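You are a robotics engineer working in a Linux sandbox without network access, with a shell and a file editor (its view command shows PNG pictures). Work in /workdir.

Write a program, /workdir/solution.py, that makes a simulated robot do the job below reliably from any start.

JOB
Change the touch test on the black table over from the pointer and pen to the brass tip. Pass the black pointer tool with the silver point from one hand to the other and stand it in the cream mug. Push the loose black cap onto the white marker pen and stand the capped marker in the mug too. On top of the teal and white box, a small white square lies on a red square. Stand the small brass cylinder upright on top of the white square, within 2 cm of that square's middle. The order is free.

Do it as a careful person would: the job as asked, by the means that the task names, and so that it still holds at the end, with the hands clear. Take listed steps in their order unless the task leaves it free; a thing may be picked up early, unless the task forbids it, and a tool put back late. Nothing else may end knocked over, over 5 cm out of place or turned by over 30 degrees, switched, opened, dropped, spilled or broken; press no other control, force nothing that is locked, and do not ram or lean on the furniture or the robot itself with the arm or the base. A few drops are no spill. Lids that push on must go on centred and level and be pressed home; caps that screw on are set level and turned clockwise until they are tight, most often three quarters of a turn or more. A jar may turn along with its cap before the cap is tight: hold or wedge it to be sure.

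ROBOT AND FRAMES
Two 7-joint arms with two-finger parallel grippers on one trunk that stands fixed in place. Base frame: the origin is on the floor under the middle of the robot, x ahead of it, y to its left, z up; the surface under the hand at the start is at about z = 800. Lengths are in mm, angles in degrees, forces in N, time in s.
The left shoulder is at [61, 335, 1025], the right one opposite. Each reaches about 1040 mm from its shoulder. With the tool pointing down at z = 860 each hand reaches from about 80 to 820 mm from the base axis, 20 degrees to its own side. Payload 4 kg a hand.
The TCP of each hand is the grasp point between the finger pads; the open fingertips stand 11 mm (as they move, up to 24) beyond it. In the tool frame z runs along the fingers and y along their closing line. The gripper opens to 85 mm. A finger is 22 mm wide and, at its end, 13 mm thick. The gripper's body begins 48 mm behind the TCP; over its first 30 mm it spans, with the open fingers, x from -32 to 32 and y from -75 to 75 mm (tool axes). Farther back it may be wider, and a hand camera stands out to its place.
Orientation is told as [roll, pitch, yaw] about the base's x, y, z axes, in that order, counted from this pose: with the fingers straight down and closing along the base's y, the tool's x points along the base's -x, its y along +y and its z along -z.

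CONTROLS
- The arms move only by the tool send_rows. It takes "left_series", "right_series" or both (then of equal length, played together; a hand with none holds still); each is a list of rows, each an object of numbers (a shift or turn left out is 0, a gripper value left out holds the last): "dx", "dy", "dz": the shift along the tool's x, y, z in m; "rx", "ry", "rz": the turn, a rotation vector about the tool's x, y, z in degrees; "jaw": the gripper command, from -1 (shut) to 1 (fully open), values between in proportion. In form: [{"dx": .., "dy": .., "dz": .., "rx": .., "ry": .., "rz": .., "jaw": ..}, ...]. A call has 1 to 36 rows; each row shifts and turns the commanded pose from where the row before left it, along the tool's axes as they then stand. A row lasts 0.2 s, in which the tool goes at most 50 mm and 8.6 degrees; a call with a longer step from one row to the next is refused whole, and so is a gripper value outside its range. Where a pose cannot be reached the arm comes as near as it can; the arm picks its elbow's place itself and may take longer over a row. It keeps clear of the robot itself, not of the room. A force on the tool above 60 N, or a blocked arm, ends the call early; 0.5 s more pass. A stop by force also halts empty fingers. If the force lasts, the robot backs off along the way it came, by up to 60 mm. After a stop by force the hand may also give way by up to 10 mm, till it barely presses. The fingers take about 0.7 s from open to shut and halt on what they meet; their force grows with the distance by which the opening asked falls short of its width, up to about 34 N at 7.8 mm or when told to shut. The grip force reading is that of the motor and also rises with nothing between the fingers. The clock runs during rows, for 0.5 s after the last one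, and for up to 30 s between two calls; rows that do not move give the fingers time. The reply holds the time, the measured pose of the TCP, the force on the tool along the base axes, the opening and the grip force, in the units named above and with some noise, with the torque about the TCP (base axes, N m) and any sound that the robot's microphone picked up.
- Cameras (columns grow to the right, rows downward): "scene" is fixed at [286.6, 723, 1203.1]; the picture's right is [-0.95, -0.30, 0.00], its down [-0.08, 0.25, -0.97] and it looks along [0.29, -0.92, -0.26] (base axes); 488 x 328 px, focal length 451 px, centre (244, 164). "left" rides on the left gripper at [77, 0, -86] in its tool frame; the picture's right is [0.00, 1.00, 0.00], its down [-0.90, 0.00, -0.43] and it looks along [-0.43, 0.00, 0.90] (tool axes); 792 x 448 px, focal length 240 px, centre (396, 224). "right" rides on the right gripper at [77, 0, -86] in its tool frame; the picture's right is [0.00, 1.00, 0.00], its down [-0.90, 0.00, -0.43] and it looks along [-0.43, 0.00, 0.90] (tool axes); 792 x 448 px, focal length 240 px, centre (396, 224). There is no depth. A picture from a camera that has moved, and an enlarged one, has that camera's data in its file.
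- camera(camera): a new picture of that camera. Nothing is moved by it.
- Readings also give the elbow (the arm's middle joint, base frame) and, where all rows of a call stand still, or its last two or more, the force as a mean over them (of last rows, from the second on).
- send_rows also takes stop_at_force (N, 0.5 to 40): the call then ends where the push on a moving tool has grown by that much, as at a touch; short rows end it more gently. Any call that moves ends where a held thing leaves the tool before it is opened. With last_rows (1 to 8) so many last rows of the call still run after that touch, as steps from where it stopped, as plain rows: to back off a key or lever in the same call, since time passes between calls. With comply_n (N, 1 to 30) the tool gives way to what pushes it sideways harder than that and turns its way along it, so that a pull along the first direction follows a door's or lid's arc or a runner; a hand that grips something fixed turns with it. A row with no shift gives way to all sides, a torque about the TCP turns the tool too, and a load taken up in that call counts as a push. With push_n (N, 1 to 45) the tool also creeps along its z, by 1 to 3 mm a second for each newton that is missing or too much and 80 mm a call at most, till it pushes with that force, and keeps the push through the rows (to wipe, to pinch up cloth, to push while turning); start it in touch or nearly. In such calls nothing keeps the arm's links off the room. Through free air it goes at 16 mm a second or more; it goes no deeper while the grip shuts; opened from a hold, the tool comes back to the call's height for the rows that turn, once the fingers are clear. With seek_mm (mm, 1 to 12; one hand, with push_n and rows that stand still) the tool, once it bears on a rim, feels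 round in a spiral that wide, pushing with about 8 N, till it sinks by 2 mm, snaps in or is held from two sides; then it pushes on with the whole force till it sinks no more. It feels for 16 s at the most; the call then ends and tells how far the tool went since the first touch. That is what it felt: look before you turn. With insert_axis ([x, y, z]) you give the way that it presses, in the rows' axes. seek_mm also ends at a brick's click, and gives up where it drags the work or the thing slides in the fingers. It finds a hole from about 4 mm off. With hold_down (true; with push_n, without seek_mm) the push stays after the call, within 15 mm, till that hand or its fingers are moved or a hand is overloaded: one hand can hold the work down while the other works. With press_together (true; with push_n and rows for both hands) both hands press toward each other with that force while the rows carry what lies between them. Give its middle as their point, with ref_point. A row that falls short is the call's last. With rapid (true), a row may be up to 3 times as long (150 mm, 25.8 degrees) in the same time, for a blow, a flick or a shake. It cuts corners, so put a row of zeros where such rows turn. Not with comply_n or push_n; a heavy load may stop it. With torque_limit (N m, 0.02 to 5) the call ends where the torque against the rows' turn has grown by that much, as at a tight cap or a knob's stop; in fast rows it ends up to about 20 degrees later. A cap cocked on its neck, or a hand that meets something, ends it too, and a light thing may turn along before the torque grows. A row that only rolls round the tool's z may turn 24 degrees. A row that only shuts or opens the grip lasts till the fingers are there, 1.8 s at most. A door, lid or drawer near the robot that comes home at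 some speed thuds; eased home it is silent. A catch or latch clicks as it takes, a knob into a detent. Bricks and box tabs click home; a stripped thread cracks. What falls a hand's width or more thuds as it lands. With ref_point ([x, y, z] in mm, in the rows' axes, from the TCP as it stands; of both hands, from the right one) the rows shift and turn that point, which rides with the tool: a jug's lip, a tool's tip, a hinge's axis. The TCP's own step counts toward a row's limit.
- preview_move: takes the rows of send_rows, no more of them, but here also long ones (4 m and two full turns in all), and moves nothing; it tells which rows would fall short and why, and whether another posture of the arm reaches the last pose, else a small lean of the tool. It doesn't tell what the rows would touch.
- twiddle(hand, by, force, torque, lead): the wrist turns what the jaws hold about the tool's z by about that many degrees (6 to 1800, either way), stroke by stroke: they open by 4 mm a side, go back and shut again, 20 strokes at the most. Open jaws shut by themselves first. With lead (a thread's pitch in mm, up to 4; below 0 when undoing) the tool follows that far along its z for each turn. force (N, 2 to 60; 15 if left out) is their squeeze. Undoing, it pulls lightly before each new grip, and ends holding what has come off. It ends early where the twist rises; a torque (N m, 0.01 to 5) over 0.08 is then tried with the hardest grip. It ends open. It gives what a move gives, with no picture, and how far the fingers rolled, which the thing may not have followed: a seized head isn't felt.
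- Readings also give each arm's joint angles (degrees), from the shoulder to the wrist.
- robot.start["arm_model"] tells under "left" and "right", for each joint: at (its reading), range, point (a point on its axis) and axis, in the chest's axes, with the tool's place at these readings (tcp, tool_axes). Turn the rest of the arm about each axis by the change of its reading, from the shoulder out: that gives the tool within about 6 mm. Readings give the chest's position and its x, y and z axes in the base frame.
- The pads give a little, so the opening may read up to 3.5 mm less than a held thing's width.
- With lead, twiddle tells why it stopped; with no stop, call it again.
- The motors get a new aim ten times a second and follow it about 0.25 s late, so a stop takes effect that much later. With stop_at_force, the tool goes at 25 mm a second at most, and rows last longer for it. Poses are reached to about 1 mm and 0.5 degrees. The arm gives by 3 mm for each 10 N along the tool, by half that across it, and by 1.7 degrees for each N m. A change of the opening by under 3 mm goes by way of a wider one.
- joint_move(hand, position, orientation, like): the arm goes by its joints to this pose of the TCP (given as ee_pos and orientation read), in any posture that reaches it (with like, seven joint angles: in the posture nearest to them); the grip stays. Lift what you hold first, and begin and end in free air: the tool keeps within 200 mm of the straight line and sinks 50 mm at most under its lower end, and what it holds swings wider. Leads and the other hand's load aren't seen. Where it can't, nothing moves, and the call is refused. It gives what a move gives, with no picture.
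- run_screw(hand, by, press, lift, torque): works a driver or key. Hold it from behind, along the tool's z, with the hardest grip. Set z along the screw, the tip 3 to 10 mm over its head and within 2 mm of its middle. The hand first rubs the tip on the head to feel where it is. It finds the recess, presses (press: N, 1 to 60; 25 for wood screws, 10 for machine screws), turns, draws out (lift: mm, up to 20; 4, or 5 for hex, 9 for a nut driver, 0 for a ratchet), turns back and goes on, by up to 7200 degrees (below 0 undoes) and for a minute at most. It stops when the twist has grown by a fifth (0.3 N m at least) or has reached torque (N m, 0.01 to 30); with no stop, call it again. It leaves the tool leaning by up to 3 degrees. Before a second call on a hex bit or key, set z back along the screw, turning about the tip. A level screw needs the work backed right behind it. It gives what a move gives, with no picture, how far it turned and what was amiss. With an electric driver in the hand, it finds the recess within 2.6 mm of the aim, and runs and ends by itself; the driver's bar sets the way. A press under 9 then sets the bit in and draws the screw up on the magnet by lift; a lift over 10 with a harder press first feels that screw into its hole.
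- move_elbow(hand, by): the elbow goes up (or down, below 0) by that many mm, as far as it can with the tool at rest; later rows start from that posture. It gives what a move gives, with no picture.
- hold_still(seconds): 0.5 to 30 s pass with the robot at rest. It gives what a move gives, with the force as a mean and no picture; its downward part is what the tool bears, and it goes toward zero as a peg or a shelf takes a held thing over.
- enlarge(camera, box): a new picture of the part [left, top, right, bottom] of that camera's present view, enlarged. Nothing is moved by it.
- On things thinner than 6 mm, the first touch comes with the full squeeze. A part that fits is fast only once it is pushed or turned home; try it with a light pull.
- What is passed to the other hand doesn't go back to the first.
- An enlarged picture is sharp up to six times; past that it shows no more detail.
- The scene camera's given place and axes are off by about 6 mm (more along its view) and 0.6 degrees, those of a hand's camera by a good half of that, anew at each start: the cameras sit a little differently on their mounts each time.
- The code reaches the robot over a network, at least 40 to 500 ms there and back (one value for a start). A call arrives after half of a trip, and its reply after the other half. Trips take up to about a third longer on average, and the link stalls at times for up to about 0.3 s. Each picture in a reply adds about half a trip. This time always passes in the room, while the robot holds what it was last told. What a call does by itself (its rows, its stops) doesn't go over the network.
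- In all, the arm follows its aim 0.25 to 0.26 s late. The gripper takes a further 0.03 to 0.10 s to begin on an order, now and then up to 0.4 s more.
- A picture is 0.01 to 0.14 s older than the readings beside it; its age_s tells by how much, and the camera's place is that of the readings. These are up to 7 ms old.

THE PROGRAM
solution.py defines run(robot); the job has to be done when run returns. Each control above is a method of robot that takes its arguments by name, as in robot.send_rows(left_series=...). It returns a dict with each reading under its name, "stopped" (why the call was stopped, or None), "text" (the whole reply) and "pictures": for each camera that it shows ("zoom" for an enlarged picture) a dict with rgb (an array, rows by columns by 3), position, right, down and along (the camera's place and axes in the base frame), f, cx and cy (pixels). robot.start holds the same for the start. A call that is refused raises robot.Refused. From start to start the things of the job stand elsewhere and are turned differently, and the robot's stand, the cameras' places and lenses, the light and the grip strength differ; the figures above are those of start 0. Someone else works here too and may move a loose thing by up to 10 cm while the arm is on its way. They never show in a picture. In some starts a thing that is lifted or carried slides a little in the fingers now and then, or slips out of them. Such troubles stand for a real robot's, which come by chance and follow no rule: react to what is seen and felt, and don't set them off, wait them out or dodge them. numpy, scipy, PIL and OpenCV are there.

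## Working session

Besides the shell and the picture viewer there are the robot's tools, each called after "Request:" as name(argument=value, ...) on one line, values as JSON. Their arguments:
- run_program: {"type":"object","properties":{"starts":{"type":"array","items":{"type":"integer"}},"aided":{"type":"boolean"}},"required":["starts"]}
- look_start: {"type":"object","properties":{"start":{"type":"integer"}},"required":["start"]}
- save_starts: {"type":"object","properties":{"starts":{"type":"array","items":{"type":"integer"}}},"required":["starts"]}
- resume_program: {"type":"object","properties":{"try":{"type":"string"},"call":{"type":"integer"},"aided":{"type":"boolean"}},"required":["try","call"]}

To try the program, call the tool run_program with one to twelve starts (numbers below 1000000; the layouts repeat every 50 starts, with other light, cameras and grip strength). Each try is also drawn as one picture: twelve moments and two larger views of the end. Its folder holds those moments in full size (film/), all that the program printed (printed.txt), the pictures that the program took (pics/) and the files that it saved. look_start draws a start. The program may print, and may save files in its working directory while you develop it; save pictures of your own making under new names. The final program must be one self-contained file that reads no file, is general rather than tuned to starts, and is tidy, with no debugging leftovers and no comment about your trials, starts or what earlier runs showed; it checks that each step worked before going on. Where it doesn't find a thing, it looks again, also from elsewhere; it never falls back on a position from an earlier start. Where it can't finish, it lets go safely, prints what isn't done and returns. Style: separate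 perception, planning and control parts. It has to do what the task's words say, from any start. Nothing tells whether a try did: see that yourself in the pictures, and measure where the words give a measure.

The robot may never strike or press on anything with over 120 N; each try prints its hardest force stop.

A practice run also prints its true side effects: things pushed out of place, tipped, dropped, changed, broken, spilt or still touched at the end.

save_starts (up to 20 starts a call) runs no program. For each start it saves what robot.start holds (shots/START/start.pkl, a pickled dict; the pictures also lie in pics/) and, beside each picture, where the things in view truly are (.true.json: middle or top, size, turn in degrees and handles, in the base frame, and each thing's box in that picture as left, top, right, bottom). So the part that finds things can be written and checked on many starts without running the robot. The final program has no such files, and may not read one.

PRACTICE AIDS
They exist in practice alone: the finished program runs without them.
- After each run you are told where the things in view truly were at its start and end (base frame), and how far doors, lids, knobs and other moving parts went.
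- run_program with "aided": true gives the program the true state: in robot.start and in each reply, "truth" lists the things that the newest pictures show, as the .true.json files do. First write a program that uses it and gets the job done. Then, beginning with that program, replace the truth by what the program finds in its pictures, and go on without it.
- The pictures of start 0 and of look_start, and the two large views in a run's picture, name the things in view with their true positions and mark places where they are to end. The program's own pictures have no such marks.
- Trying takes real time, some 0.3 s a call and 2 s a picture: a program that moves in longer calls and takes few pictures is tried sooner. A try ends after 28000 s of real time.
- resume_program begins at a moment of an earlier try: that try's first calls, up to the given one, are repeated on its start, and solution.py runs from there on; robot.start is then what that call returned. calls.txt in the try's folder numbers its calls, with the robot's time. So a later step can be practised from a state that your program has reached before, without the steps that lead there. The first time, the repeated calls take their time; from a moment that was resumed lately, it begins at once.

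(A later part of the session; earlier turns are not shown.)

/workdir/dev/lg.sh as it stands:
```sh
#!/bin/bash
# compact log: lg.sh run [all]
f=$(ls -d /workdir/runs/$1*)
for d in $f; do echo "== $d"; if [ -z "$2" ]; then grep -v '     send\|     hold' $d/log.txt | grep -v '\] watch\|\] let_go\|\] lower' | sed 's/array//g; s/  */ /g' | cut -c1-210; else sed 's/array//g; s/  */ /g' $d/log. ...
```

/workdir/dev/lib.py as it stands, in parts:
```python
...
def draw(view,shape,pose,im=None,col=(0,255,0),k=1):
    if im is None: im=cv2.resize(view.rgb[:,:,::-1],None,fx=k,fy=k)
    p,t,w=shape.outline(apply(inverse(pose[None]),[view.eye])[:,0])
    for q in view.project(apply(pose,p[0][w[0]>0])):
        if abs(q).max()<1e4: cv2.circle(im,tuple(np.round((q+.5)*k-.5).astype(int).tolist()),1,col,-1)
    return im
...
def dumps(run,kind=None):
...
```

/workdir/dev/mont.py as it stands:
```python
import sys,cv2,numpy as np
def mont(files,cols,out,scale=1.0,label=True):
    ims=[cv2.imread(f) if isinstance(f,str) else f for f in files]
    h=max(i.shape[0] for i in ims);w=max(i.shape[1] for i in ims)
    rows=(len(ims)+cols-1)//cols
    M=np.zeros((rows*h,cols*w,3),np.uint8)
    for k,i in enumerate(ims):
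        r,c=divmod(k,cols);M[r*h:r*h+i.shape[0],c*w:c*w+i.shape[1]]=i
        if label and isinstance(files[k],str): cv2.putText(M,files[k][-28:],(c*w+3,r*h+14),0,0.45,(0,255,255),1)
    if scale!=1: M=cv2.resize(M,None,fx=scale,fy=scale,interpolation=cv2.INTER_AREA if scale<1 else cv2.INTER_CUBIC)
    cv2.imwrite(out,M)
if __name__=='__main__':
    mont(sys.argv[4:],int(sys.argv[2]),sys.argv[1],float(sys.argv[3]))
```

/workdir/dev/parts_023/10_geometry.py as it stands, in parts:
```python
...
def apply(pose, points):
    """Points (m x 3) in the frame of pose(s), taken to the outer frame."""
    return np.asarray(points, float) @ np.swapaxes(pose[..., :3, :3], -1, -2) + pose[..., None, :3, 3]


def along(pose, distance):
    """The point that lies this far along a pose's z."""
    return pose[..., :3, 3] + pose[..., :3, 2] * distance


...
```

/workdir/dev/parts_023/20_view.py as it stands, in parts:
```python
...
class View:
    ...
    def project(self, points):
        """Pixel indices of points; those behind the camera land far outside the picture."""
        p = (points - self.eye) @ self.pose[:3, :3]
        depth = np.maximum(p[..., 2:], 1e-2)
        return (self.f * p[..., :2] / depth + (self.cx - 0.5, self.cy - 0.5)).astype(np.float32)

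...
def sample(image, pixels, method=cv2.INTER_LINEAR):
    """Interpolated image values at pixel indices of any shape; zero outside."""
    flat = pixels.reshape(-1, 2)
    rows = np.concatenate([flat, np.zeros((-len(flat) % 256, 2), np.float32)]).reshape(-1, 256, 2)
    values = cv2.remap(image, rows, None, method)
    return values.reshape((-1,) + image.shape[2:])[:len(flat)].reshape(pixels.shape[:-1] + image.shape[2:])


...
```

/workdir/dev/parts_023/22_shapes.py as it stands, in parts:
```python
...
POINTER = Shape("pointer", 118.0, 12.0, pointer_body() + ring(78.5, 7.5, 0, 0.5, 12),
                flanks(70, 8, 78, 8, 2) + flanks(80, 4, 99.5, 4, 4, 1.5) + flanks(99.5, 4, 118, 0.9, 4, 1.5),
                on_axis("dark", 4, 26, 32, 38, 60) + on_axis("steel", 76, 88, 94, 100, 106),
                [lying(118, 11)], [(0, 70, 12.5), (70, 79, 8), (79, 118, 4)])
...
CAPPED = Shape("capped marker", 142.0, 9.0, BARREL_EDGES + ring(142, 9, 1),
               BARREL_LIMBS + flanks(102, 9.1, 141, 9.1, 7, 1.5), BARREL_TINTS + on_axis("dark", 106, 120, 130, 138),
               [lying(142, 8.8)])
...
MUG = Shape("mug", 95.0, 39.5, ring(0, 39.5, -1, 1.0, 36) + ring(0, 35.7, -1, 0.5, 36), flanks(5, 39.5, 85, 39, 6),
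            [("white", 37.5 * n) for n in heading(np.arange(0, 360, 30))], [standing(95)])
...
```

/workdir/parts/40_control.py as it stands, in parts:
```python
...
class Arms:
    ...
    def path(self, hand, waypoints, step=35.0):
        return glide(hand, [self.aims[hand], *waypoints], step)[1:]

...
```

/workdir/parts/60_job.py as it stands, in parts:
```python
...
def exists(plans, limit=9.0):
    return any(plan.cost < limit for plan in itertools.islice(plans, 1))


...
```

Request:
run_program(starts=[29,28,56,62,67,73])

```text
start 29: the program ran to its end; ended at 336 s after 214 calls; force stops 0; side effects: none; picture: runs/033_start29/film.png
truly, at the start (base frame, mm): black pointer tool middle [627.0, -57.0, 811.0], turned 82.0 degrees; mug middle [747.0, -227.0, 847.0], turned -6.0 degrees; white marker pen middle [572.0, -136.0, 808.0], turned -2.0 degrees; brass test cylinder middle [516.0, -176.0, 820.0], turned -26.0 degrees; white square middle [640.0, 190.0, 894.0], turned 0.0 degrees; red test square middle [640.0, 190.0, 886.0], turned 0.0 degrees; teal and white box middle [653.0, 217.0, 840.0], turned -1.0 degrees; lamp head middle [648.0, 285.0, 1375.0], turned to 0.0 degrees (shut -25.0, open 25.0); black marker cap middle [449.0, -180.0, 821.0], turned 0.0 degrees; camera lead middle [828.0, 189.0, 1028.0]; lower lamp arm middle [598.0, 513.0, 1084.0], turned to 0.0 degrees (shut -20.0, open 20.0); lamp swivel foot middle [658.0, 428.0, 890.0], turned to 0.0 degrees (shut -60.0, open 60.0)
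truly, at the end (base frame, mm): black pointer tool middle [712.0, -223.0, 865.0], turned -38.0 degrees; mug middle [747.0, -227.0, 847.0], turned -6.0 degrees; white marker pen middle [736.0, -213.0, 872.0], turned 55.0 degrees; brass test cylinder middle [642.0, 189.0, 917.0], turned -16.0 degrees; white square middle [640.0, 190.0, 894.0], turned 0.0 degrees; red test square middle [640.0, 190.0, 886.0], turned 0.0 degrees; teal and white box middle [653.0, 217.0, 840.0], turned -1.0 degrees; lamp swivel foot middle [658.0, 428.0, 890.0], turned to 0.0 degrees (shut -60.0, open 60.0); black marker cap middle [736.0, -212.0, 929.0], turned 19.0 degrees; lower lamp arm middle [598.0, 513.0, 1084.0], turned to 0.0 degrees (shut -20.0, open 20.0); camera lead middle [828.0, 189.0, 1028.0]
truly, parts that move: lamp head turns from -25 (shut) to 25 (open) degrees: 0 at the start, 0 to 0 on the way, 0 at the end; lower lamp arm turns from -20 (shut) to 20 (open) degrees: 0 at the start, 0 to 0 on the way, 0 at the end; lamp swivel foot turns from -60 (shut) to 60 (open) degrees: 0 at the start, 0 to 0 on the way, 0 at the end; upper lamp arm turns from -25 (shut) to 25 (open) degrees: 0 at the start, 0 to 0 on the way, 0 at the end
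Trouble: the fingers did not close properly on the pointer
Trouble: the pointer is no longer where it was
Done.
placed 3 calls 214 cpu 84

start 28: the program ran to its end; ended at 317 s after 190 calls; force stops 0; side effects: none; picture: runs/033_start28/film.png
truly, at the start (base frame, mm): black pointer tool middle [902.0, -16.0, 811.0], turned -170.0 degrees; mug middle [789.0, -231.0, 847.0], turned -172.0 degrees; white marker pen middle [622.0, -86.0, 808.0], turned -2.0 degrees; brass test cylinder middle [517.0, -19.0, 820.0], turned 96.0 degrees; white square middle [690.0, 240.0, 894.0], turned 0.0 degrees; black marker cap middle [499.0, -130.0, 821.0], turned 0.0 degrees; red test square middle [690.0, 240.0, 886.0], turned 0.0 degrees; lamp head middle [698.0, 335.0, 1375.0], turned to 0.0 degrees (shut -25.0, open 25.0); teal and white box middle [703.0, 267.0, 840.0], turned -1.0 degrees
truly, at the end (base frame, mm): black pointer tool middle [795.0, -222.0, 864.0], turned -24.0 degrees; mug middle [789.0, -231.0, 847.0], turned -172.0 degrees; white marker pen middle [825.0, -219.0, 871.0], turned 38.0 degrees; brass test cylinder middle [689.0, 241.0, 917.0], turned 98.0 degrees; white square middle [690.0, 240.0, 894.0], turned 0.0 degrees; red test square middle [690.0, 240.0, 886.0], turned 0.0 degrees; teal and white box middle [703.0, 267.0, 840.0], turned -1.0 degrees; lamp swivel foot middle [708.0, 478.0, 890.0], turned to 0.0 degrees (shut -60.0, open 60.0); lower lamp arm middle [648.0, 563.0, 1084.0], turned to 0.0 degrees (shut -20.0, open 20.0); black marker cap middle [824.0, -219.0, 928.0], turned -12.0 degrees; camera lead middle [878.0, 239.0, 1028.0]; upper lamp arm middle [643.0, 569.0, 1245.0], turned to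 0.0 degrees (shut -25.0, open 25.0)
truly, parts that move: lamp head turns from -25 (shut) to 25 (open) degrees: 0 at the start, 0 to 0 on the way, 0 at the end; lamp swivel foot turns from -60 (shut) to 60 (open) degrees: 0 at the start, 0 to 0 on the way, 0 at the end; lower lamp arm turns from -20 (shut) to 20 (open) degrees: 0 at the start, 0 to 0 on the way, 0 at the end; upper lamp arm turns from -25 (shut) to 25 (open) degrees: 0 at the start, 0 to 0 on the way, 0 at the end
Done.
placed 3 calls 190 cpu 74

start 56: the program ran to its end; ended at 473 s after 225 calls; force stops 0; side effects: none; picture: runs/033_start56/film.png
truly, at the start (base frame, mm): black pointer tool middle [796.0, -56.0, 811.0], turned -100.0 degrees; mug middle [629.0, -249.0, 847.0], turned 94.0 degrees; white marker pen middle [622.0, -86.0, 808.0], turned -2.0 degrees; brass test cylinder middle [860.0, -5.0, 820.0], turned 31.0 degrees; white square middle [690.0, 240.0, 894.0], turned 0.0 degrees; black marker cap middle [499.0, -130.0, 821.0], turned 0.0 degrees; red test square middle [690.0, 240.0, 886.0], turned 0.0 degrees
truly, at the end (base frame, mm): black pointer tool middle [622.0, -254.0, 865.0], turned -58.0 degrees; mug middle [629.0, -249.0, 847.0], turned 95.0 degrees; white marker pen middle [623.0, -288.0, 871.0], turned 17.0 degrees; brass test cylinder middle [688.0, 241.0, 917.0], turned 35.0 degrees; white square middle [690.0, 240.0, 894.0], turned 0.0 degrees; black marker cap middle [622.0, -299.0, 927.0], turned 148.0 degrees; red test square middle [690.0, 240.0, 886.0], turned 0.0 degrees; teal and white box middle [703.0, 267.0, 840.0], turned -1.0 degrees; lamp swivel foot middle [708.0, 478.0, 890.0], turned to 0.0 degrees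 (shut -60.0, open 60.0); lower lamp arm middle [648.0, 563.0, 1084.0], turned to 0.0 degrees (shut -20.0, open 20.0); camera lead middle [878.0, 239.0, 1028.0]; upper lamp arm middle [643.0, 569.0, 1245.0], turned to 0.0 degrees (shut -25.0, open 25.0)
truly, parts that move: lamp swivel foot turns from -60 (shut) to 60 (open) degrees: 0 at the start, 0 to 0 on the way, 0 at the end; lower lamp arm turns from -20 (shut) to 20 (open) degrees: 0 at the start, 0 to 0 on the way, 0 at the end; upper lamp arm turns from -25 (shut) to 25 (open) degrees: 0 at the start, 0 to 0 on the way, 0 at the end; lamp head turns from -25 (shut) to 25 (open) degrees: 0 at the start, 0 to 0 on the way, 0 at the end
Trouble: the left hand did not get through: stopped in row 15 (left hand): the held thing left the tool; the commanded pose is now the measured one
Done.
placed 3 calls 225 cpu 106

start 62: the program ran to its end; ended at 484 s after 264 calls; force stops 0; side effects: none; picture: runs/033_start62/film.png
truly, at the start (base frame, mm): black pointer tool middle [653.0, 52.0, 811.0], turned 168.0 degrees; mug middle [725.0, -102.0, 847.0], turned 45.0 degrees; white marker pen middle [622.0, -86.0, 808.0], turned -2.0 degrees; brass test cylinder middle [483.0, 51.0, 820.0], turned -39.0 degrees; white square middle [690.0, 240.0, 894.0], turned 0.0 degrees; black marker cap middle [499.0, -130.0, 821.0], turned 0.0 degrees; lamp head middle [698.0, 335.0, 1375.0], turned to 0.0 degrees (shut -25.0, open 25.0)
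truly, at the end (base frame, mm): black pointer tool middle [418.0, -206.0, 811.0], turned -95.0 degrees; mug middle [725.0, -102.0, 847.0], turned 45.0 degrees; white marker pen middle [724.0, -97.0, 871.0], turned -87.0 degrees; brass test cylinder middle [691.0, 243.0, 917.0], turned -39.0 degrees; white square middle [690.0, 240.0, 894.0], turned 0.0 degrees; red test square middle [690.0, 240.0, 886.0], turned 0.0 degrees; teal and white box middle [703.0, 267.0, 840.0], turned -1.0 degrees; black marker cap middle [725.0, -97.0, 928.0], turned -178.0 degrees; camera lead middle [878.0, 239.0, 1028.0]
truly, parts that move: lamp head turns from -25 (shut) to 25 (open) degrees: 0 at the start, 0 to 0 on the way, 0 at the end; lamp swivel foot turns from -60 (shut) to 60 (open) degrees: 0 at the start, 0 to 0 on the way, 0 at the end; lower lamp arm turns from -20 (shut) to 20 (open) degrees: 0 at the start, 0 to 0 on the way, 0 at the end; upper lamp arm turns from -25 (shut) to 25 (open) degrees: 0 at the start, 0 to 0 on the way, 0 at the end
Trouble: the right hand did not get through: stopped in row 33 (right hand): the held thing left the tool; the commanded pose is now the measured one
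Trouble: the left hand did not get through: stopped in row 11 (left hand): the held thing left the tool; the commanded pose is now the measured one
Trouble: the fingers did not close properly on the cap
Trouble: the cap is no longer where it was
Trouble: the left hand did not get through: stopped in row 22 (left hand): the held thing left the tool; the commanded pose is now the measured one
Done.
placed 3 calls 264 cpu 162

start 67: the program ran to its end; ended at 363 s after 186 calls; force stops 0; side effects: none; picture: runs/033_start67/film.png
truly, at the start (base frame, mm): black pointer tool middle [775.0, 33.0, 811.0], turned 175.0 degrees; mug middle [705.0, -129.0, 847.0], turned -92.0 degrees; white marker pen middle [572.0, -86.0, 808.0], turned -2.0 degrees; brass test cylinder middle [614.0, -91.0, 820.0], turned -25.0 degrees; white square middle [640.0, 240.0, 894.0], turned 0.0 degrees; black marker cap middle [449.0, -130.0, 821.0], turned 0.0 degrees; lamp head middle [648.0, 335.0, 1375.0], turned to 0.0 degrees (shut -25.0, open 25.0); red test square middle [640.0, 240.0, 886.0], turned 0.0 degrees
truly, at the end (base frame, mm): black pointer tool middle [720.0, -106.0, 865.0], turned -172.0 degrees; mug middle [705.0, -129.0, 847.0], turned -92.0 degrees; white marker pen middle [704.0, -125.0, 867.0], turned 43.0 degrees; brass test cylinder middle [641.0, 240.0, 917.0], turned -26.0 degrees; white square middle [641.0, 239.0, 894.0], turned 0.0 degrees; red test square middle [640.0, 240.0, 886.0], turned 0.0 degrees; teal and white box middle [653.0, 267.0, 840.0], turned -1.0 degrees; lamp swivel foot middle [658.0, 478.0, 890.0], turned to 0.0 degrees (shut -60.0, open 60.0); black marker cap middle [718.0, -146.0, 918.0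], turned 11.0 degrees; lower lamp arm middle [598.0, 563.0, 1084.0], turned to 0.0 degrees (shut -20.0, open 20.0); camera lead middle [828.0, 239.0, 1028.0]; upper lamp arm middle [593.0, 569.0, 1245.0], turned to 0.0 degrees (shut -25.0, open 25.0)
truly, parts that move: lamp head turns from -25 (shut) to 25 (open) degrees: 0 at the start, 0 to 0 on the way, 0 at the end; lamp swivel foot turns from -60 (shut) to 60 (open) degrees: 0 at the start, 0 to 0 on the way, 0 at the end; lower lamp arm turns from -20 (shut) to 20 (open) degrees: 0 at the start, 0 to 0 on the way, 0 at the end; upper lamp arm turns from -25 (shut) to 25 (open) degrees: 0 at the start, 0 to 0 on the way, 0 at the end
Done.
placed 3 calls 186 cpu 86

start 73: the program ran to its end; ended at 374 s after 217 calls; force stops 0; side effects: none; picture: runs/033_start73/film.png
truly, at the start (base frame, mm): black pointer tool middle [740.0, -9.0, 811.0], turned 27.0 degrees; mug middle [730.0, -209.0, 847.0], turned 20.0 degrees; white marker pen middle [622.0, -136.0, 808.0], turned -2.0 degrees; brass test cylinder middle [454.0, -147.0, 820.0], turned -177.0 degrees; white square middle [690.0, 190.0, 894.0], turned 0.0 degrees; red test square middle [690.0, 190.0, 886.0], turned 0.0 degrees; teal and white box middle [703.0, 217.0, 840.0], turned -1.0 degrees; black marker cap middle [499.0, -180.0, 821.0], turned 0.0 degrees; lamp head middle [698.0, 285.0, 1375.0], turned to 0.0 degrees (shut -25.0, open 25.0); camera lead middle [878.0, 189.0, 1028.0]
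truly, at the end (base frame, mm): black pointer tool middle [700.0, -206.0, 865.0], turned -56.0 degrees; mug middle [730.0, -209.0, 847.0], turned 20.0 degrees; white marker pen middle [727.0, -223.0, 871.0], turned -139.0 degrees; brass test cylinder middle [692.0, 189.0, 917.0], turned -146.0 degrees; white square middle [690.0, 189.0, 894.0], turned 0.0 degrees; red test square middle [690.0, 190.0, 886.0], turned 0.0 degrees; teal and white box middle [703.0, 217.0, 840.0], turned -1.0 degrees; black marker cap middle [728.0, -223.0, 928.0], turned -174.0 degrees; lamp swivel foot middle [708.0, 428.0, 890.0], turned to 0.0 degrees (shut -60.0, open 60.0); lower lamp arm middle [648.0, 513.0, 1084.0], turned to 0.0 degrees (shut -20.0, open 20.0); camera lead middle [878.0, 189.0, 1028.0]
truly, parts that move: lamp head turns from -25 (shut) to 25 (open) degrees: 0 at the start, 0 to 0 on the way, 0 at the end; lower lamp arm turns from -20 (shut) to 20 (open) degrees: 0 at the start, 0 to 0 on the way, 0 at the end; lamp swivel foot turns from -60 (shut) to 60 (open) degrees: 0 at the start, 0 to 0 on the way, 0 at the end; upper lamp arm turns from -25 (shut) to 25 (open) degrees: 0 at the start, 0 to 0 on the way, 0 at the end
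Trouble: no way was found to get there
Done.
placed 3 calls 217 cpu 89
```

```bash
cd /workdir; dev/lg.sh 033_start62 | cut -c1-170 | sed -n '8,75p'; cat dev/o1.txt | cut -c1-260
```

```text
[9 10s c30] recognise cap True 0.5 (([ 499.4, -129.4, 821. ]), 0, -1) None
[9 10s c30] stow_pointer 
[9 10s c30] pick pointer
[11 43s c37] plan 4.9 r[659. 45. 829.] tilt 21 az 111 tw -47 76.0 o[52.6 -0. 0.6] ax-70.0
[15 46s c38] recognise pointer True 0.39 (([652.5, 52. , 811. ]), 168, 0) None
[15 46s c38] recognise mug False 0.0 (([ 711.8, -115. , 847.5]), 0, -1) None
[15 46s c38] recognise brass cylinder False 0.0 (([483.2, 51.5, 820. ]), 0, -1) None
[15 46s c40] recognise cap False 0.0 (([ 499.4, -129.4, 821. ]), 0, -1) None
[20 58s c40] take_over_pointer right
[23 66s c41] TROUBLE in take_over_pointer the right hand did not get through: stopped in row 33 (right hand): the held thing left the tool; the commanded pose is now the 
[25 69s c41] stow_pointer 
[25 69s c41] pick pointer
[28 72s c43] recognise pointer True 0.49 (([378.2, 48.8, 811. ]), 180, 0) None
[28 72s c43] plan 0.5 r[381. 49. 826.] tilt 0 az 151 tw -0 48.0 o[56. 0. 14.7] ax-90.0
[32 76s c44] recognise pointer True 0.57 (([378.2, 48. , 811. ]), 180, 0) None
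[38 86s c44] take_over_pointer right
[47 94s c46] held pointer right 2 0.46 o[57. 0. 14.7] ax-90.0 -> o[56.5 -0.3 14.7] ax-90.0 | mid [415.8 -39.9 900.1] tilt 103.0 None
[51 103s c46] hand_on right
[53 106s c47] bring_over left mug
[53 106s c47] plan 2.3 l[696. -95. 921.] tilt 53 az -31 tw -29 40.0 
[55 111s c48] TROUBLE in approach the left hand did not get through: stopped in row 11 (left hand): the held thing left the tool; the commanded pose is now the measured o
[57 114s c48] stow_pointer 
[57 114s c48] check_mug pointer
[67 124s c49] recognise mug True 0.52 (([ 711.8, -115.2, 847.5]), 0, -1) None
[67 124s c53] recognise cap False 0.0 (([ 499.4, -129.4, 821. ]), 0, -1) None
[67 124s c61] in mug pointer 0.07 [ 708.5 -114.2 856.4] tilt 151.5 None
[71 141s c62] recognise mug True 0.54 (([ 711.5, -115. , 847.5]), 0, -1) None
[73 141s c65] recognise cap False 0.0 (([ 499.4, -129.4, 821. ]), 0, -1) None
[73 141s c71] in mug pointer 0.06 [ 709.2 -110.4 857.6] tilt 148.7 None
[77 155s c72] recognise mug True 0.61 (([ 711.5, -114.8, 847.5]), 0, -1) None
[77 155s c76] recognise cap False -0.01 (([ 499.4, -129.4, 821. ]), 0, -1) None
[77 155s c82] in mug pointer 0.17 [ 707.5 -118.9 859.3] tilt 149.6 None
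[77 155s c82] stow_marker 
[77 155s c84] pick cap
[79 171s c85] plan 0.4 l[ 495. -125. 842.] tilt 35 az -45 tw -45 44.0 o[5.7 0. 3.7] ax-35.0
[84 174s c88] recognise cap True 0.4 (([ 414.8, -186.7, 809.1]), 85, 0) None
[84 174s c88] recognise brass cylinder False 0.0 (([483.2, 51.5, 820. ]), 0, -1) None
[86 182s c89] plan 3.3 r[ 414. -196. 827.] tilt 0 az 56 tw 85 44.0 o[-12. -0. 17.4] ax90.0
[90 185s c93] recognise cap True 0.5 (([ 422.1, -168.3, 809.1]), 84, 0) None
[90 185s c93] recognise brass cylinder False 0.0 (([483.2, 51.5, 820. ]), 0, -1) None
[90 185s c94] plan 3.1 r[ 421. -177. 827.] tilt 0 az 56 tw 84 44.0 o[-12. -0. 17.4] ax90.0
[94 192s c98] recognise cap True 0.58 (([ 421.5, -172. , 809.1]), 85, 0) None
[94 192s c98] recognise brass cylinder False 0.0 (([483.2, 51.5, 820. ]), 0, -1) None
[99 205s c98] TROUBLE in pick the fingers did not close properly on the cap
[99 205s c98] stow_marker 
[103 208s c103] recognise cap False 0.07 (([ 421.3, -172.5, 809.7]), 85, 0) None
[103 208s c103] TROUBLE in confirm the cap is no longer where it was
[103 208s c103] stow_marker 
[108 215s c106] recognise cap True 0.43 (([ 479.8, -267.7, 809.1]), 95, 0) None
[112 221s c111] recognise cap True 0.44 (([ 480. , -267.3, 809.1]), 96, 0) None
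[112 221s c112] recognise marker False 0.0 (([621.5, -85.5, 808.5]), 89, 0) None
[112 221s c113] pick cap
[114 232s c114] plan 2.4 l[ 479. -243. 829.] tilt 35 az -96 tw 84 48.0 o[ 8.2 0. 18.2] ax-55.0
[118 238s c118] recognise cap True 0.47 (([ 480.5, -268.3, 809.1]), -85, 0) None
[118 238s c118] recognise marker False 0.0 (([621.5, -85.5, 808.5]), 89, 0) None
[123 251s c118] lay_down left left
[123 251s c121] plan 0.7 l[ 550. -283. 846.] tilt 55 az -60 tw -60 34.2 
[125 259s c121] TROUBLE in approach the left hand did not get through: stopped in row 22 (left hand): the held thing left the tool; the commanded pose is now the measured
[129 267s c122] set_brass 
[129 267s c122] pick brass cylinder
[131 271s c122] plan 0.5 l[478. 53. 835.] tilt 30 az -15 tw -15 52.0 o[ 7.5 -0. -1.3] ax-30.0
[135 275s c123] recognise brass cylinder True 0.74 (([483. , 51.2, 820. ]), 0, -1) None
[140 284s c123] bring_over left white square
[140 284s c123] plan 1.3 l[685. 242. 932.] tilt 30 az -15 tw -15 41.0 
[148 296s c124] held brass cylinder left 2 0.50 o[ 7.5 -0. -1.3] ax-30.0 -> o[ 8.7 -0.1 -0.5] ax-32.5 | mid [689.9 240.2 952.9] tilt 177.3 None
[150 296s c125] recognise white square True 0.44 (([689.5, 242. , 897. ]), 0, 1) None
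[150 296s c125] plan 0.8 l[683. 244. 932.] tilt 32 az -12 tw -15 41.0 
[156 307s c125] check_square 
50 ok 68 19s gap -2 left20  
51 ok 110 65s gap 0 right21 ['move cap [482. -19.]', 'drop cap [506.  22.] table gap 109', 'drop cap [427.  63.] table gap 115'] 
52 ok 79 76s gap 1 left30 ['drop pointe [925.  43.] table gap 76'] 
53 ok 98 27s gap 2 left50 ['move mug [ 773. -321.]', 'drop pointe [498.   7.] table gap 36', 'drop pointe [418.  17.] table gap 135'] 
54 ok 76 19s gap 0 left22 ['drop marker [ 570. -112.] table gap 98'] 
55 ok 78 22s gap 2 left23 ['move mug [ 721. -232.]', 'drop capped [ 537. -112.] table gap 43'] 
56 ok 70 35s gap -2 left21  
57 ok 70 45s gap 1 right22 ['move mug [ 595. -273.]'] 
58 ok 76 39s gap 0 left28 ['drop pointe [ 926. -111.] table gap 45'] 
59 ok 68 26s gap 0 left23 ['move mug [ 777. -224.]'] 
60 ok 118 58s gap -1 left21 ['move brass  [480.   6.]', 'drop cap [431. 143.] table gap 87', 'drop cap [ 690. -127.] table gap 137'] 
61 FAIL Not done: the pointer is not passed over and standing in the mug 94 68s gap -4 left61 ['move mug [702. -95.]', 'drop pointe [ 761. -153.] table gap 21', 'drop brass  [659. -14.] table gap 27'] ['pick: no way was found to get there']
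62 ok 90 31s gap -2 right21 ['drop cap [ 460. -117.] table gap 74'] 
63 FAIL Not done: the pointer is not passed over and standing in the mug 79 33s gap 8 right16 ['drop marker [572. -43.] table gap 15', 'move mug [ 754. -317.]', 'drop brass  [533. -39.] table gap 125'] ['pick: no way was found to get there']
64 ok 94 34s gap 0 right28 ['drop pointe [557. 123.] table gap 7', 'drop cap [478.  -6.] table gap 53'] 
65 ok 84 28s gap -3 left34 ['drop brass  [ 727. -111.] table gap 49', 'drop pointe [664. -10.] table gap 1'] 
66 ok 88 48s gap 1 left78 ['drop brass  [721.  16.] table gap 109', 'drop brass  [703. 225.] box gap 0'] 
67 ok 99 29s gap 3 right27 ['drop pointe [573. -86.] table gap 6', 'drop pointe [ 420. -306.] table gap 130'] 
68 ok 77 29s gap -3 left30 ['drop brass  [634. 182.] box gap 0', 'move pointe [ 504. -234.]'] 
```

```bash
cd /workdir; grep -h 'in mug' runs/02[0-9]*/log.txt runs/033*/log.txt | awk '{n=($6=="capped")?$8:$7; print $6, n}' | sort | awk '{a[$1]=a[$1]" "$2} END{for(k in a) print k, a[k]}'; cd dev; cat > v_x.py <<'E'
from lib import *
D=[d for d in dumps('033_start62','mug')][:3]
fs=[]
for i,d in enumerate(D[1:3]):
  for j,v in enumerate(d['views']):
    f=f'/tmp/x{i}{j}.png';cv2.imwrite(f,draw(v,d['shape'],d['fit']));fs.append(f)
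import os;os.system('python3 mont.py m1.png 2 0.8 '+' '.join(fs))
E
python3 v_x.py
```

```text
pointer  0.06 0.07 0.13 0.15 0.17 0.18 0.21 0.22 0.23 0.23 0.23 0.24 0.24 0.24 0.25 0.25 0.26 0.26 0.27 0.27 0.28 0.28 0.28 0.29 0.31 0.33 0.33 0.33 0.34 0.34 0.35 0.35 0.35
capped  0.20 0.21 0.21 0.22 0.24 0.25 0.27 0.27 0.27 0.28 0.29 0.29 0.29 0.29 0.29 0.31 0.32 0.32 0.33 0.34 0.35 0.35 0.36 0.37 0.37 0.37 0.37 0.37 0.39 0.45
```

View /workdir/dev/m1.png

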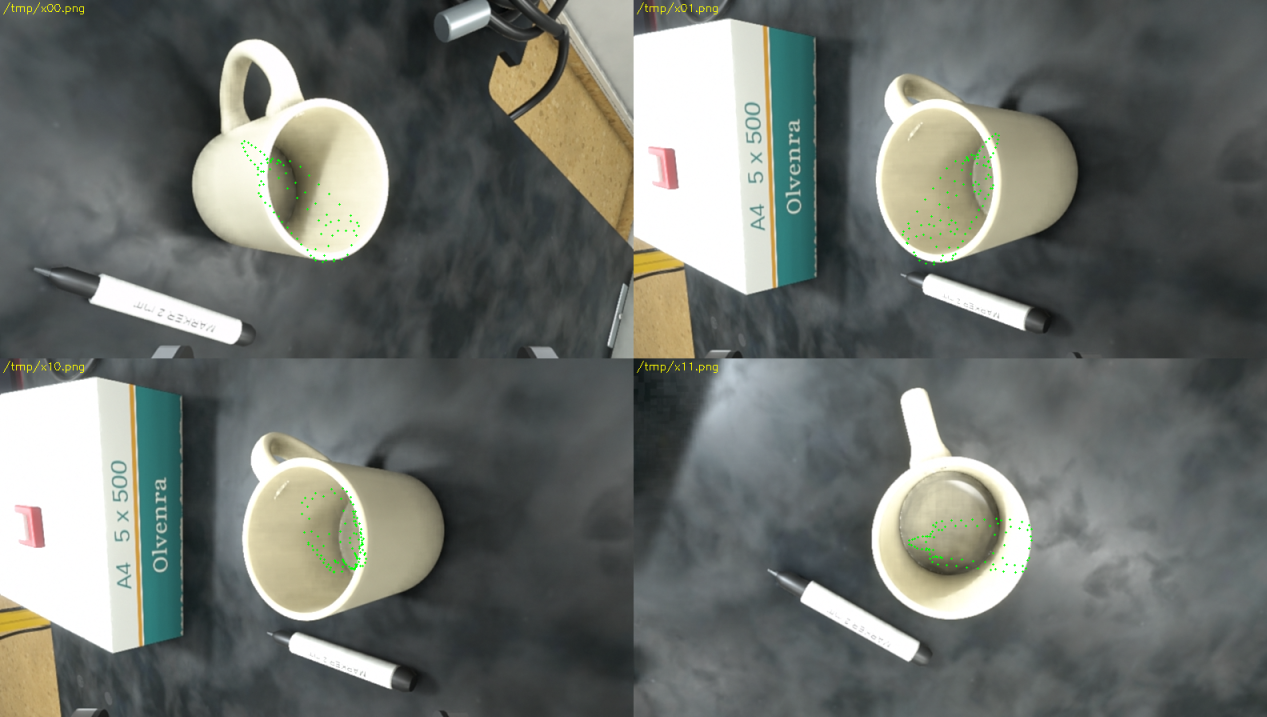

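```bash
cd /workdir/dev; cat > t_x.py <<'E'
from lib import *
import os
def br(v,p): return np.median(sample(v.rgb,v.project(p)).mean(-1))
R={}
for run in sorted(os.listdir('../runs')):
    if run[:3]<'020' or not os.path.exists(f'../runs/{run}/dump.pkl'): continue
    for d in dumps(run,'mug'):
        sh,mug=d['shape'],d['mug'];sp=apply(d['fit'],sh.tints['dark']);sp=sp[sp[:,2]>mug[2,3]-15]
        r=[br(v,sp)/br(v,apply(mug,MUG.tints['white'])) for v in d['views']]
        R.setdefault(sh.name,[]).append((round(max(r),2),round(min(r),2),round(d['score'],2),run))
for k,v in R.items(): print(k,len(v),*[tuple(map(str,x)) for x in sorted(v)[-7:]],sep='\n')
E
python3 t_x.py; cat o1.txt | tail -n +20 | cut -c1-250; V=1 timeout 100 python3 fake.py .12 .2 63 2>&1 | head -14 | sed 's/array//g; s/  */ /g'
```

```text
pointer
33
('0.52', '0.23', '0.34', '024_start26')
('0.54', '0.18', '0.28', '033_start29')
('0.57', '0.23', '0.27', '023_start19')
('0.58', '0.16', '0.25', '024_start12')
('0.62', '0.24', '0.31', '021_start17')
('0.77', '0.64', '0.06', '033_start62')
('0.85', '0.7', '0.07', '033_start62')
capped marker
30
('0.5', '0.19', '0.36', '033_start29')
('0.53', '0.17', '0.31', '023_start20')
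('0.53', '0.18', '0.27', '020_start3')
('0.56', '0.16', '0.33', '021_start2')
('0.56', '0.17', '0.35', '021_start15')
('0.59', '0.21', '0.21', '033_start56')
('0.62', '0.18', '0.27', '020_start0')
69 ok 82 25s gap -1 left25 ['move pointe [777.  19.]', 'drop brass  [428. 207.] table gap 144'] ['pick: the pointer is no longer where it was']
70 ok 86 21s gap 0 left22 ['move pointe [ 668. -249.]', 'drop marker [ 620. -124.] table gap 90', 'drop brass  [ 444. -122.] table gap 214'] 
71 ok 66 20s gap 0 right34  
72 ok 104 28s gap 5 right29 ['move brass  [665.  72.]', 'drop pointe [ 530. -118.] table gap 15', 'drop pointe [ 427. -315.] table gap 74'] 
 1 left 12 [ 400. 170. 1040.] [l tilt 0 az 0 tw -90 s 0.1] 85 
 1 right 12 [ 400. -200. 1040.] [r tilt 0 az 0 tw 90 s 0.1] 85 
 2 left 15 [ 420. 110. 1020.] [l tilt 20 az -20 tw 0 s 0.2] 85 
 2 right 15 [ 420. -220. 1020.] [r tilt 20 az 10 tw 0 s 0.6] 85 
 3 left 6 [ 600. 40. 1020.] [l tilt 35 az -25 tw -10 s 0.0] 85 
 3 right 6 [ 620. -230. 1020.] [r tilt 35 az 10 tw 0 s 0.0] 85 
 rec box True (([653., 267., 880.]), 0, 1)
 rec white square True (([640., 240., 897.]), 0, 1)
 rec mug True (([ 761., -249., 848.]), 0, -1)
 rec marker True (([572., -86., 808.]), 88, 0)
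 rec pointer True (([908., -75., 811.]), 65, 0)
 rec brass cylinder True (([535., -24., 820.]), 0, -1)
 rec cap True (([ 449., -130., 821.]), 0, -1)
stow_pointer
```

```bash
cd /workdir; dev/lg.sh 033_start29 all| cut -c1-190 | awk -F'[][ ]' '$2>=10 && $2<=50' | grep -B12 -A12 'TROUBLE.*close'; dev/lg.sh 033_start73 | cut -c1-170 | grep -B12 -A10 TROUBLE
```

```text
[13 49s c34] plan 1.0 r[626. -63. 828.] tilt 10 az 69 tw 69 56.0 o[-55.1 -0. 7.5] ax80.0
[15 53s c35] send 14 r[622. -69. 897.] tilt 10 az 72 tw 69 w 56.4 0.0 F [-0.2, 0.8, -0.5] q [10, 47, -22, 68, 10, 61, 40] de 62 
[17 53s c36] recognise pointer True 0.67 (([626.7, -57.2, 811. ]), 81, 0) None
[17 53s c36] recognise mug False 0.0 (([ 729. , -225.2, 847.5]), 0, -1) None
[17 53s c36] recognise brass cylinder False 0.0 (([ 516. , -175.8, 820. ]), 0, -1) None
[17 53s c38] recognise cap False 0.0 (([ 450.8, -180. , 821. ]), 0, -1) None
[18 58s c38] send 3 r[623. -67. 872.] tilt 10 az 72 tw 69 w 56.4 0.0 F [-1.4, 0.0, 0.5] q [11, 48, -22, 69, 10, 58, 40] de 62 
[19 61s c38] send 11 5.0 r[624. -63. 827.] tilt 10 az 72 tw 69 w 56.4 0.2 F [-0.3, -0.5, -1.2] q [11, 52, -21, 71, 11, 52, 40] de 64 
[20 62s c38] send 2 r[625. -62. 827.] tilt 10 az 69 tw 69 w 56.4 0.0 F [1.0, 0.2, 0.3] q [11, 52, -20, 72, 11, 52, 40] de 61 
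[21 63s c38] send 2 r[625. -62. 827.] tilt 10 az 69 tw 69 w 0.2 35.8 F [0.3, 0.1, 0.3] q [11, 52, -20, 72, 11, 52, 40] de 61 
[23 65s c38] send 2 r[625. -62. 827.] tilt 10 az 69 tw 69 w 56.0 0.1 F [0.7, 0.0, 0.4] q [11, 52, -20, 72, 11, 52, 40] de 61 
[24 67s c38] send 4 r[623. -66. 887.] tilt 10 az 69 tw 69 w 56.0 0.1 F [-0.3, -0.3, -0.2] q [11, 47, -22, 69, 10, 59, 40] de 61 
[24 67s c38] TROUBLE in pick the fingers did not close properly on the pointer
[24 67s c38] stow_pointer 
[24 67s c38] pick pointer
[24 67s c39] plan 0.6 r[625. -62. 827.] tilt 10 az 69 tw 69 48.0 o[-55.1 -0. 7.5] ax80.0
[26 68s c39] send 2 r[622. -66. 896.] tilt 10 az 69 tw 69 w 48.1 0.2 F [1.0, -0.8, 0.3] q [11, 46, -22, 68, 10, 60, 40] de 59 
[29 68s c39] recognise pointer False 0.04 (([627.2, -56.6, 810.4]), 69, 0) None
[29 68s c39] TROUBLE in confirm the pointer is no longer where it was
[29 68s c39] stow_pointer 
[29 68s c39] pick pointer
[29 68s c39] watch right
[31 71s c40] send 4 r[ 596. -109. 944.] tilt 17 az 60 tw 60 w 85.4 0.1 F [0.1, 0.2, 0.4] q [2, 35, -24, 83, 3, 51, 38] de 64 
[32 71s c41] recognise pointer True 0.58 (([ 666.5, -122.3, 811. ]), 81, 0) None
[32 71s c41] plan 0.7 r[ 666. -125. 826.] tilt 0 az 52 tw 81 48.0 o[-56. -0. 14.7] ax90.0
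[87 172s c63] recognise marker True 0.53 (([ 622.2, -135.5, 808.5]), 88, 0) None
[87 172s c63] recognise mug False 0.0 (([ 713. , -215.2, 847.5]), 0, -1) None
[93 182s c64] put_cap_on right
[98 191s c65] press_cap right
[98 191s c65] aim_cap right
[103 193s c66] held cap left 2 0.56 o[5.7 0. 3.7] ax-35.0 -> o[6. 0.5 3.9] ax-36.6 | mid [473.2 74. 935.7] tilt 114.6 None
[105 193s c67] held marker right 2 0.43 o[-58. -0. 17.5] ax90.0 -> o[-58. -0.6 17.5] ax90.0 | mid [470.8 15.2 896.7] tilt 67.5 None
[120 219s c67] hand_on right
[122 222s c67] bring_over left mug
[122 222s c68] plan 3.8 l[ 717. -193. 950.] tilt 37 az -38 tw -34 34.0 
[132 240s c71] held capped marker left 2 0.52 o[-78.6 -5.6 117.7] ax143.4 -> o[-78.3 -8.2 120.5] ax144.4 | mid [ 724.5 -197.8 992.9] tilt 1.3 None
[134 240s c71] recognise mug True 0.47 (([ 712.2, -215.5, 847.5]), 0, -1) None
[134 240s c71] TROUBLE in bring_over no way was found to get there
[134 240s c71] stow_marker 
[134 240s c72] lay_down left left
[134 240s c75] plan 5.1 l[436. 56. 858.] tilt 41 az 67 tw -69 34.0 
[141 260s c77] recognise capped marker True 0.49 (([465.4, 125. , 808.8]), -84, 0) None
[141 260s c77] pick capped marker
[143 267s c77] plan 1.2 l[470. 59. 828.] tilt 30 az 84 tw -96 48.0 o[-109.1 0. 84.9] ax120.0
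[147 269s c79] recognise capped marker True 0.5 (([465.2, 125.2, 808.8]), -84, 0) None
[154 280s c79] bring_over left mug
[154 280s c80] plan 1.8 l[ 722. -203. 948.] tilt 57 az -42 tw -39 34.0 
[162 294s c81] held capped marker left 2 0.49 o[-110.9 0. 85.9] ax120.0 -> o[-109.7 -0.5 85.9] ax120.5 | mid [ 731.4 -216.7 999. ] tilt 3.6 None
```

```bash
cd /workdir/dev; cat > t_x.py <<'E'
from lib import *
import os
def br(v,p): return sample(v.rgb,v.project(p)).mean(-1)
R={}
for run in sorted(os.listdir('../runs')):
    if run[:3]<'020' or not os.path.exists(f'../runs/{run}/dump.pkl'): continue
    for d in dumps(run,'mug'):
        sh,mug=d['shape'],d['mug']
        sp=along(d['fit'],(np.arange(2,50,3.) if sh is POINTER else np.arange(103,141,3.))[:,None]) if d['fit'][2,2]*(1 if sh is CAPPED else -1)>0 else None
        r=[np.median(br(v,sp))/np.median(br(v,apply(mug,MUG.tints['white']))) for v in d['views']]
        R.setdefault(sh.name,[]).append((round(max(r),2),round(min(r),2),round(d['score'],2),run))
        if run=='033_start62': print(d['fit'][2,2],[br(v,sp).round() for v in d['views']])
for k,v in R.items(): print(k,len(v),*[tuple(map(str,x)) for x in sorted(v)[-6:]],sep='\n')
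E
python3 t_x.py
```

```text
-0.8789439261011197 [array([209., 217., 225., 227., 225., 226., 228., 221., 219., 218., 217., 219., 220., 222., 223., 225.]), array([230., 228., 228., 228., 225., 214., 205., 198., 179., 147., 123., 109.,  92.,  75.,  67.,  67.])]
-0.8542232263327697 [array([232., 232., 231., 228., 227., 223., 217., 209., 196., 175., 138., 115.,  95.,  75.,  61.,  71.]), array([166., 164., 161., 160., 167., 167., 169., 166., 164., 161., 154., 149., 146., 149., 149., 148.])]
-0.8624075974970109 [array([139., 134., 130., 129., 127., 123., 118., 117., 114., 112., 113., 110., 120., 144., 159., 154.]), array([254., 255., 252., 235., 156., 109.,  80.,  81.,  98., 105., 112., 119., 123., 127., 136., 141.])]
0.9999975972176954 [array([ 77.,  74.,  69.,  67.,  67.,  66.,  67., 147., 147., 146., 147., 146., 146.]), array([ 67.,  69.,  70.,  68.,  65.,  62.,  62.,  60.,  59.,  60., 141., 110., 109.])]
pointer
33
('0.54', '0.18', '0.28', '033_start29')
('0.57', '0.23', '0.27', '023_start19')
('0.58', '0.19', '0.25', '024_start12')
('0.62', '0.24', '0.31', '021_start17')
('0.8', '0.63', '0.06', '033_start62')
('0.87', '0.74', '0.07', '033_start62')
capped marker
30
('0.53', '0.17', '0.31', '023_start20')
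('0.53', '0.18', '0.27', '020_start3')
('0.56', '0.16', '0.33', '021_start2')
('0.56', '0.17', '0.35', '021_start15')
('0.59', '0.2', '0.21', '033_start56')
('0.62', '0.17', '0.27', '020_start0')
```

```bash
cd /workdir/dev; cat > t_x.py <<'E'
from lib import *
import os
def br(v,p): return np.median(sample(v.rgb,v.project(p)).mean(-1))
R={}
for run in sorted(os.listdir('../runs')):
    if run[:3]<'020' or not os.path.exists(f'../runs/{run}/dump.pkl'): continue
    for d in dumps(run,'mug'):
        sh,mug=d['shape'],d['mug'];sp=apply(d['fit'],sh.tints['dark']);sp=sp[sp[:,2]>mug[2,3]-15]
        r=[br(v,sp)/br(v,apply(mug,MUG.tints['white'])) for v in d['views']]
        R.setdefault(sh.name,[]).append((round(min(r),2),round(max(r),2),round(d['score'],2),run))
for k,v in R.items(): print(k,len(v),*[' '.join(map(str,x)) for x in sorted(v)[-6:]],sep='\n')
E
python3 t_x.py; V=1 timeout 100 python3 fake.py .12 .2 61 2>&1 | sed 's/array//g; s/  */ /g' | grep -B1 -A3 '!!' | cut -c1-150|head -30; tail -n +24 o1.txt | cut -c1-250
```

```text
pointer
33
0.34 0.36 0.29 021_start14
0.34 0.46 0.23 023_start15
0.36 0.41 0.35 021_start7
0.44 0.45 0.17 033_start62
0.64 0.77 0.06 033_start62
0.7 0.85 0.07 033_start62
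capped marker
30
0.2 0.46 0.39 023_start21
0.21 0.25 0.27 023_start22
0.21 0.59 0.21 033_start56
0.22 0.31 0.37 021_start17
0.25 0.32 0.29 033_start67
0.27 0.29 0.32 033_start62
bring_over left mug
 !! move mug [702. -95.]
go_home right
 17 right 9 [ 465. -300. 950.] [r tilt 15 az 30 tw 30 s 0.1] 42 
 18 left 21 [ 696. -148. 1043.] [l tilt 53 az -32 tw -29 s 0.0] 24 
--
 rec mug True (([702., -95., 848.]), 0, -1)
 !! drop pointe [ 761. -153.] table gap 21
 20 left 6 [ 696. -148. 1050.] [l tilt 53 az -32 tw -29 s 0.0] 0 the held thing left the tool
TROUBLE bring_over the left hand did not get through: the held thing left the tool
 21 left 2 [ 696. -148. 1050.] [l tilt 53 az -32 tw -29 s 0.0] 10 
--
bring_over left white square
 !! drop brass [659. -14.] table gap 27
 64 left 26 [658. 39. 954.] [l tilt 31 az -48 tw -61 s 0.0] 0 the held thing left the tool
TROUBLE bring_over the left hand did not get through: the held thing left the tool
 65 left 2 [658. 39. 954.] [l tilt 31 az -48 tw -61 s 0.0] 10 
73 ok 82 30s gap 8 right40 ['move pointe [545. -22.]', 'drop brass  [758. -87.] table gap 74'] 
74 ok 69 18s gap -3 left21  
75 ok 106 45s gap -0 right33 ['drop cap [ 457. -146.] table gap 92', 'drop cap [ 666. -166.] table gap 74'] 
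76 FAIL Not done: the pointer is not passed over and standing in the mug 65 18s gap 6 left57 ['drop marker [584. -44.] table gap 31', 'drop brass  [618.  52.] table gap 89'] ['pick: no way was found to get there']
```

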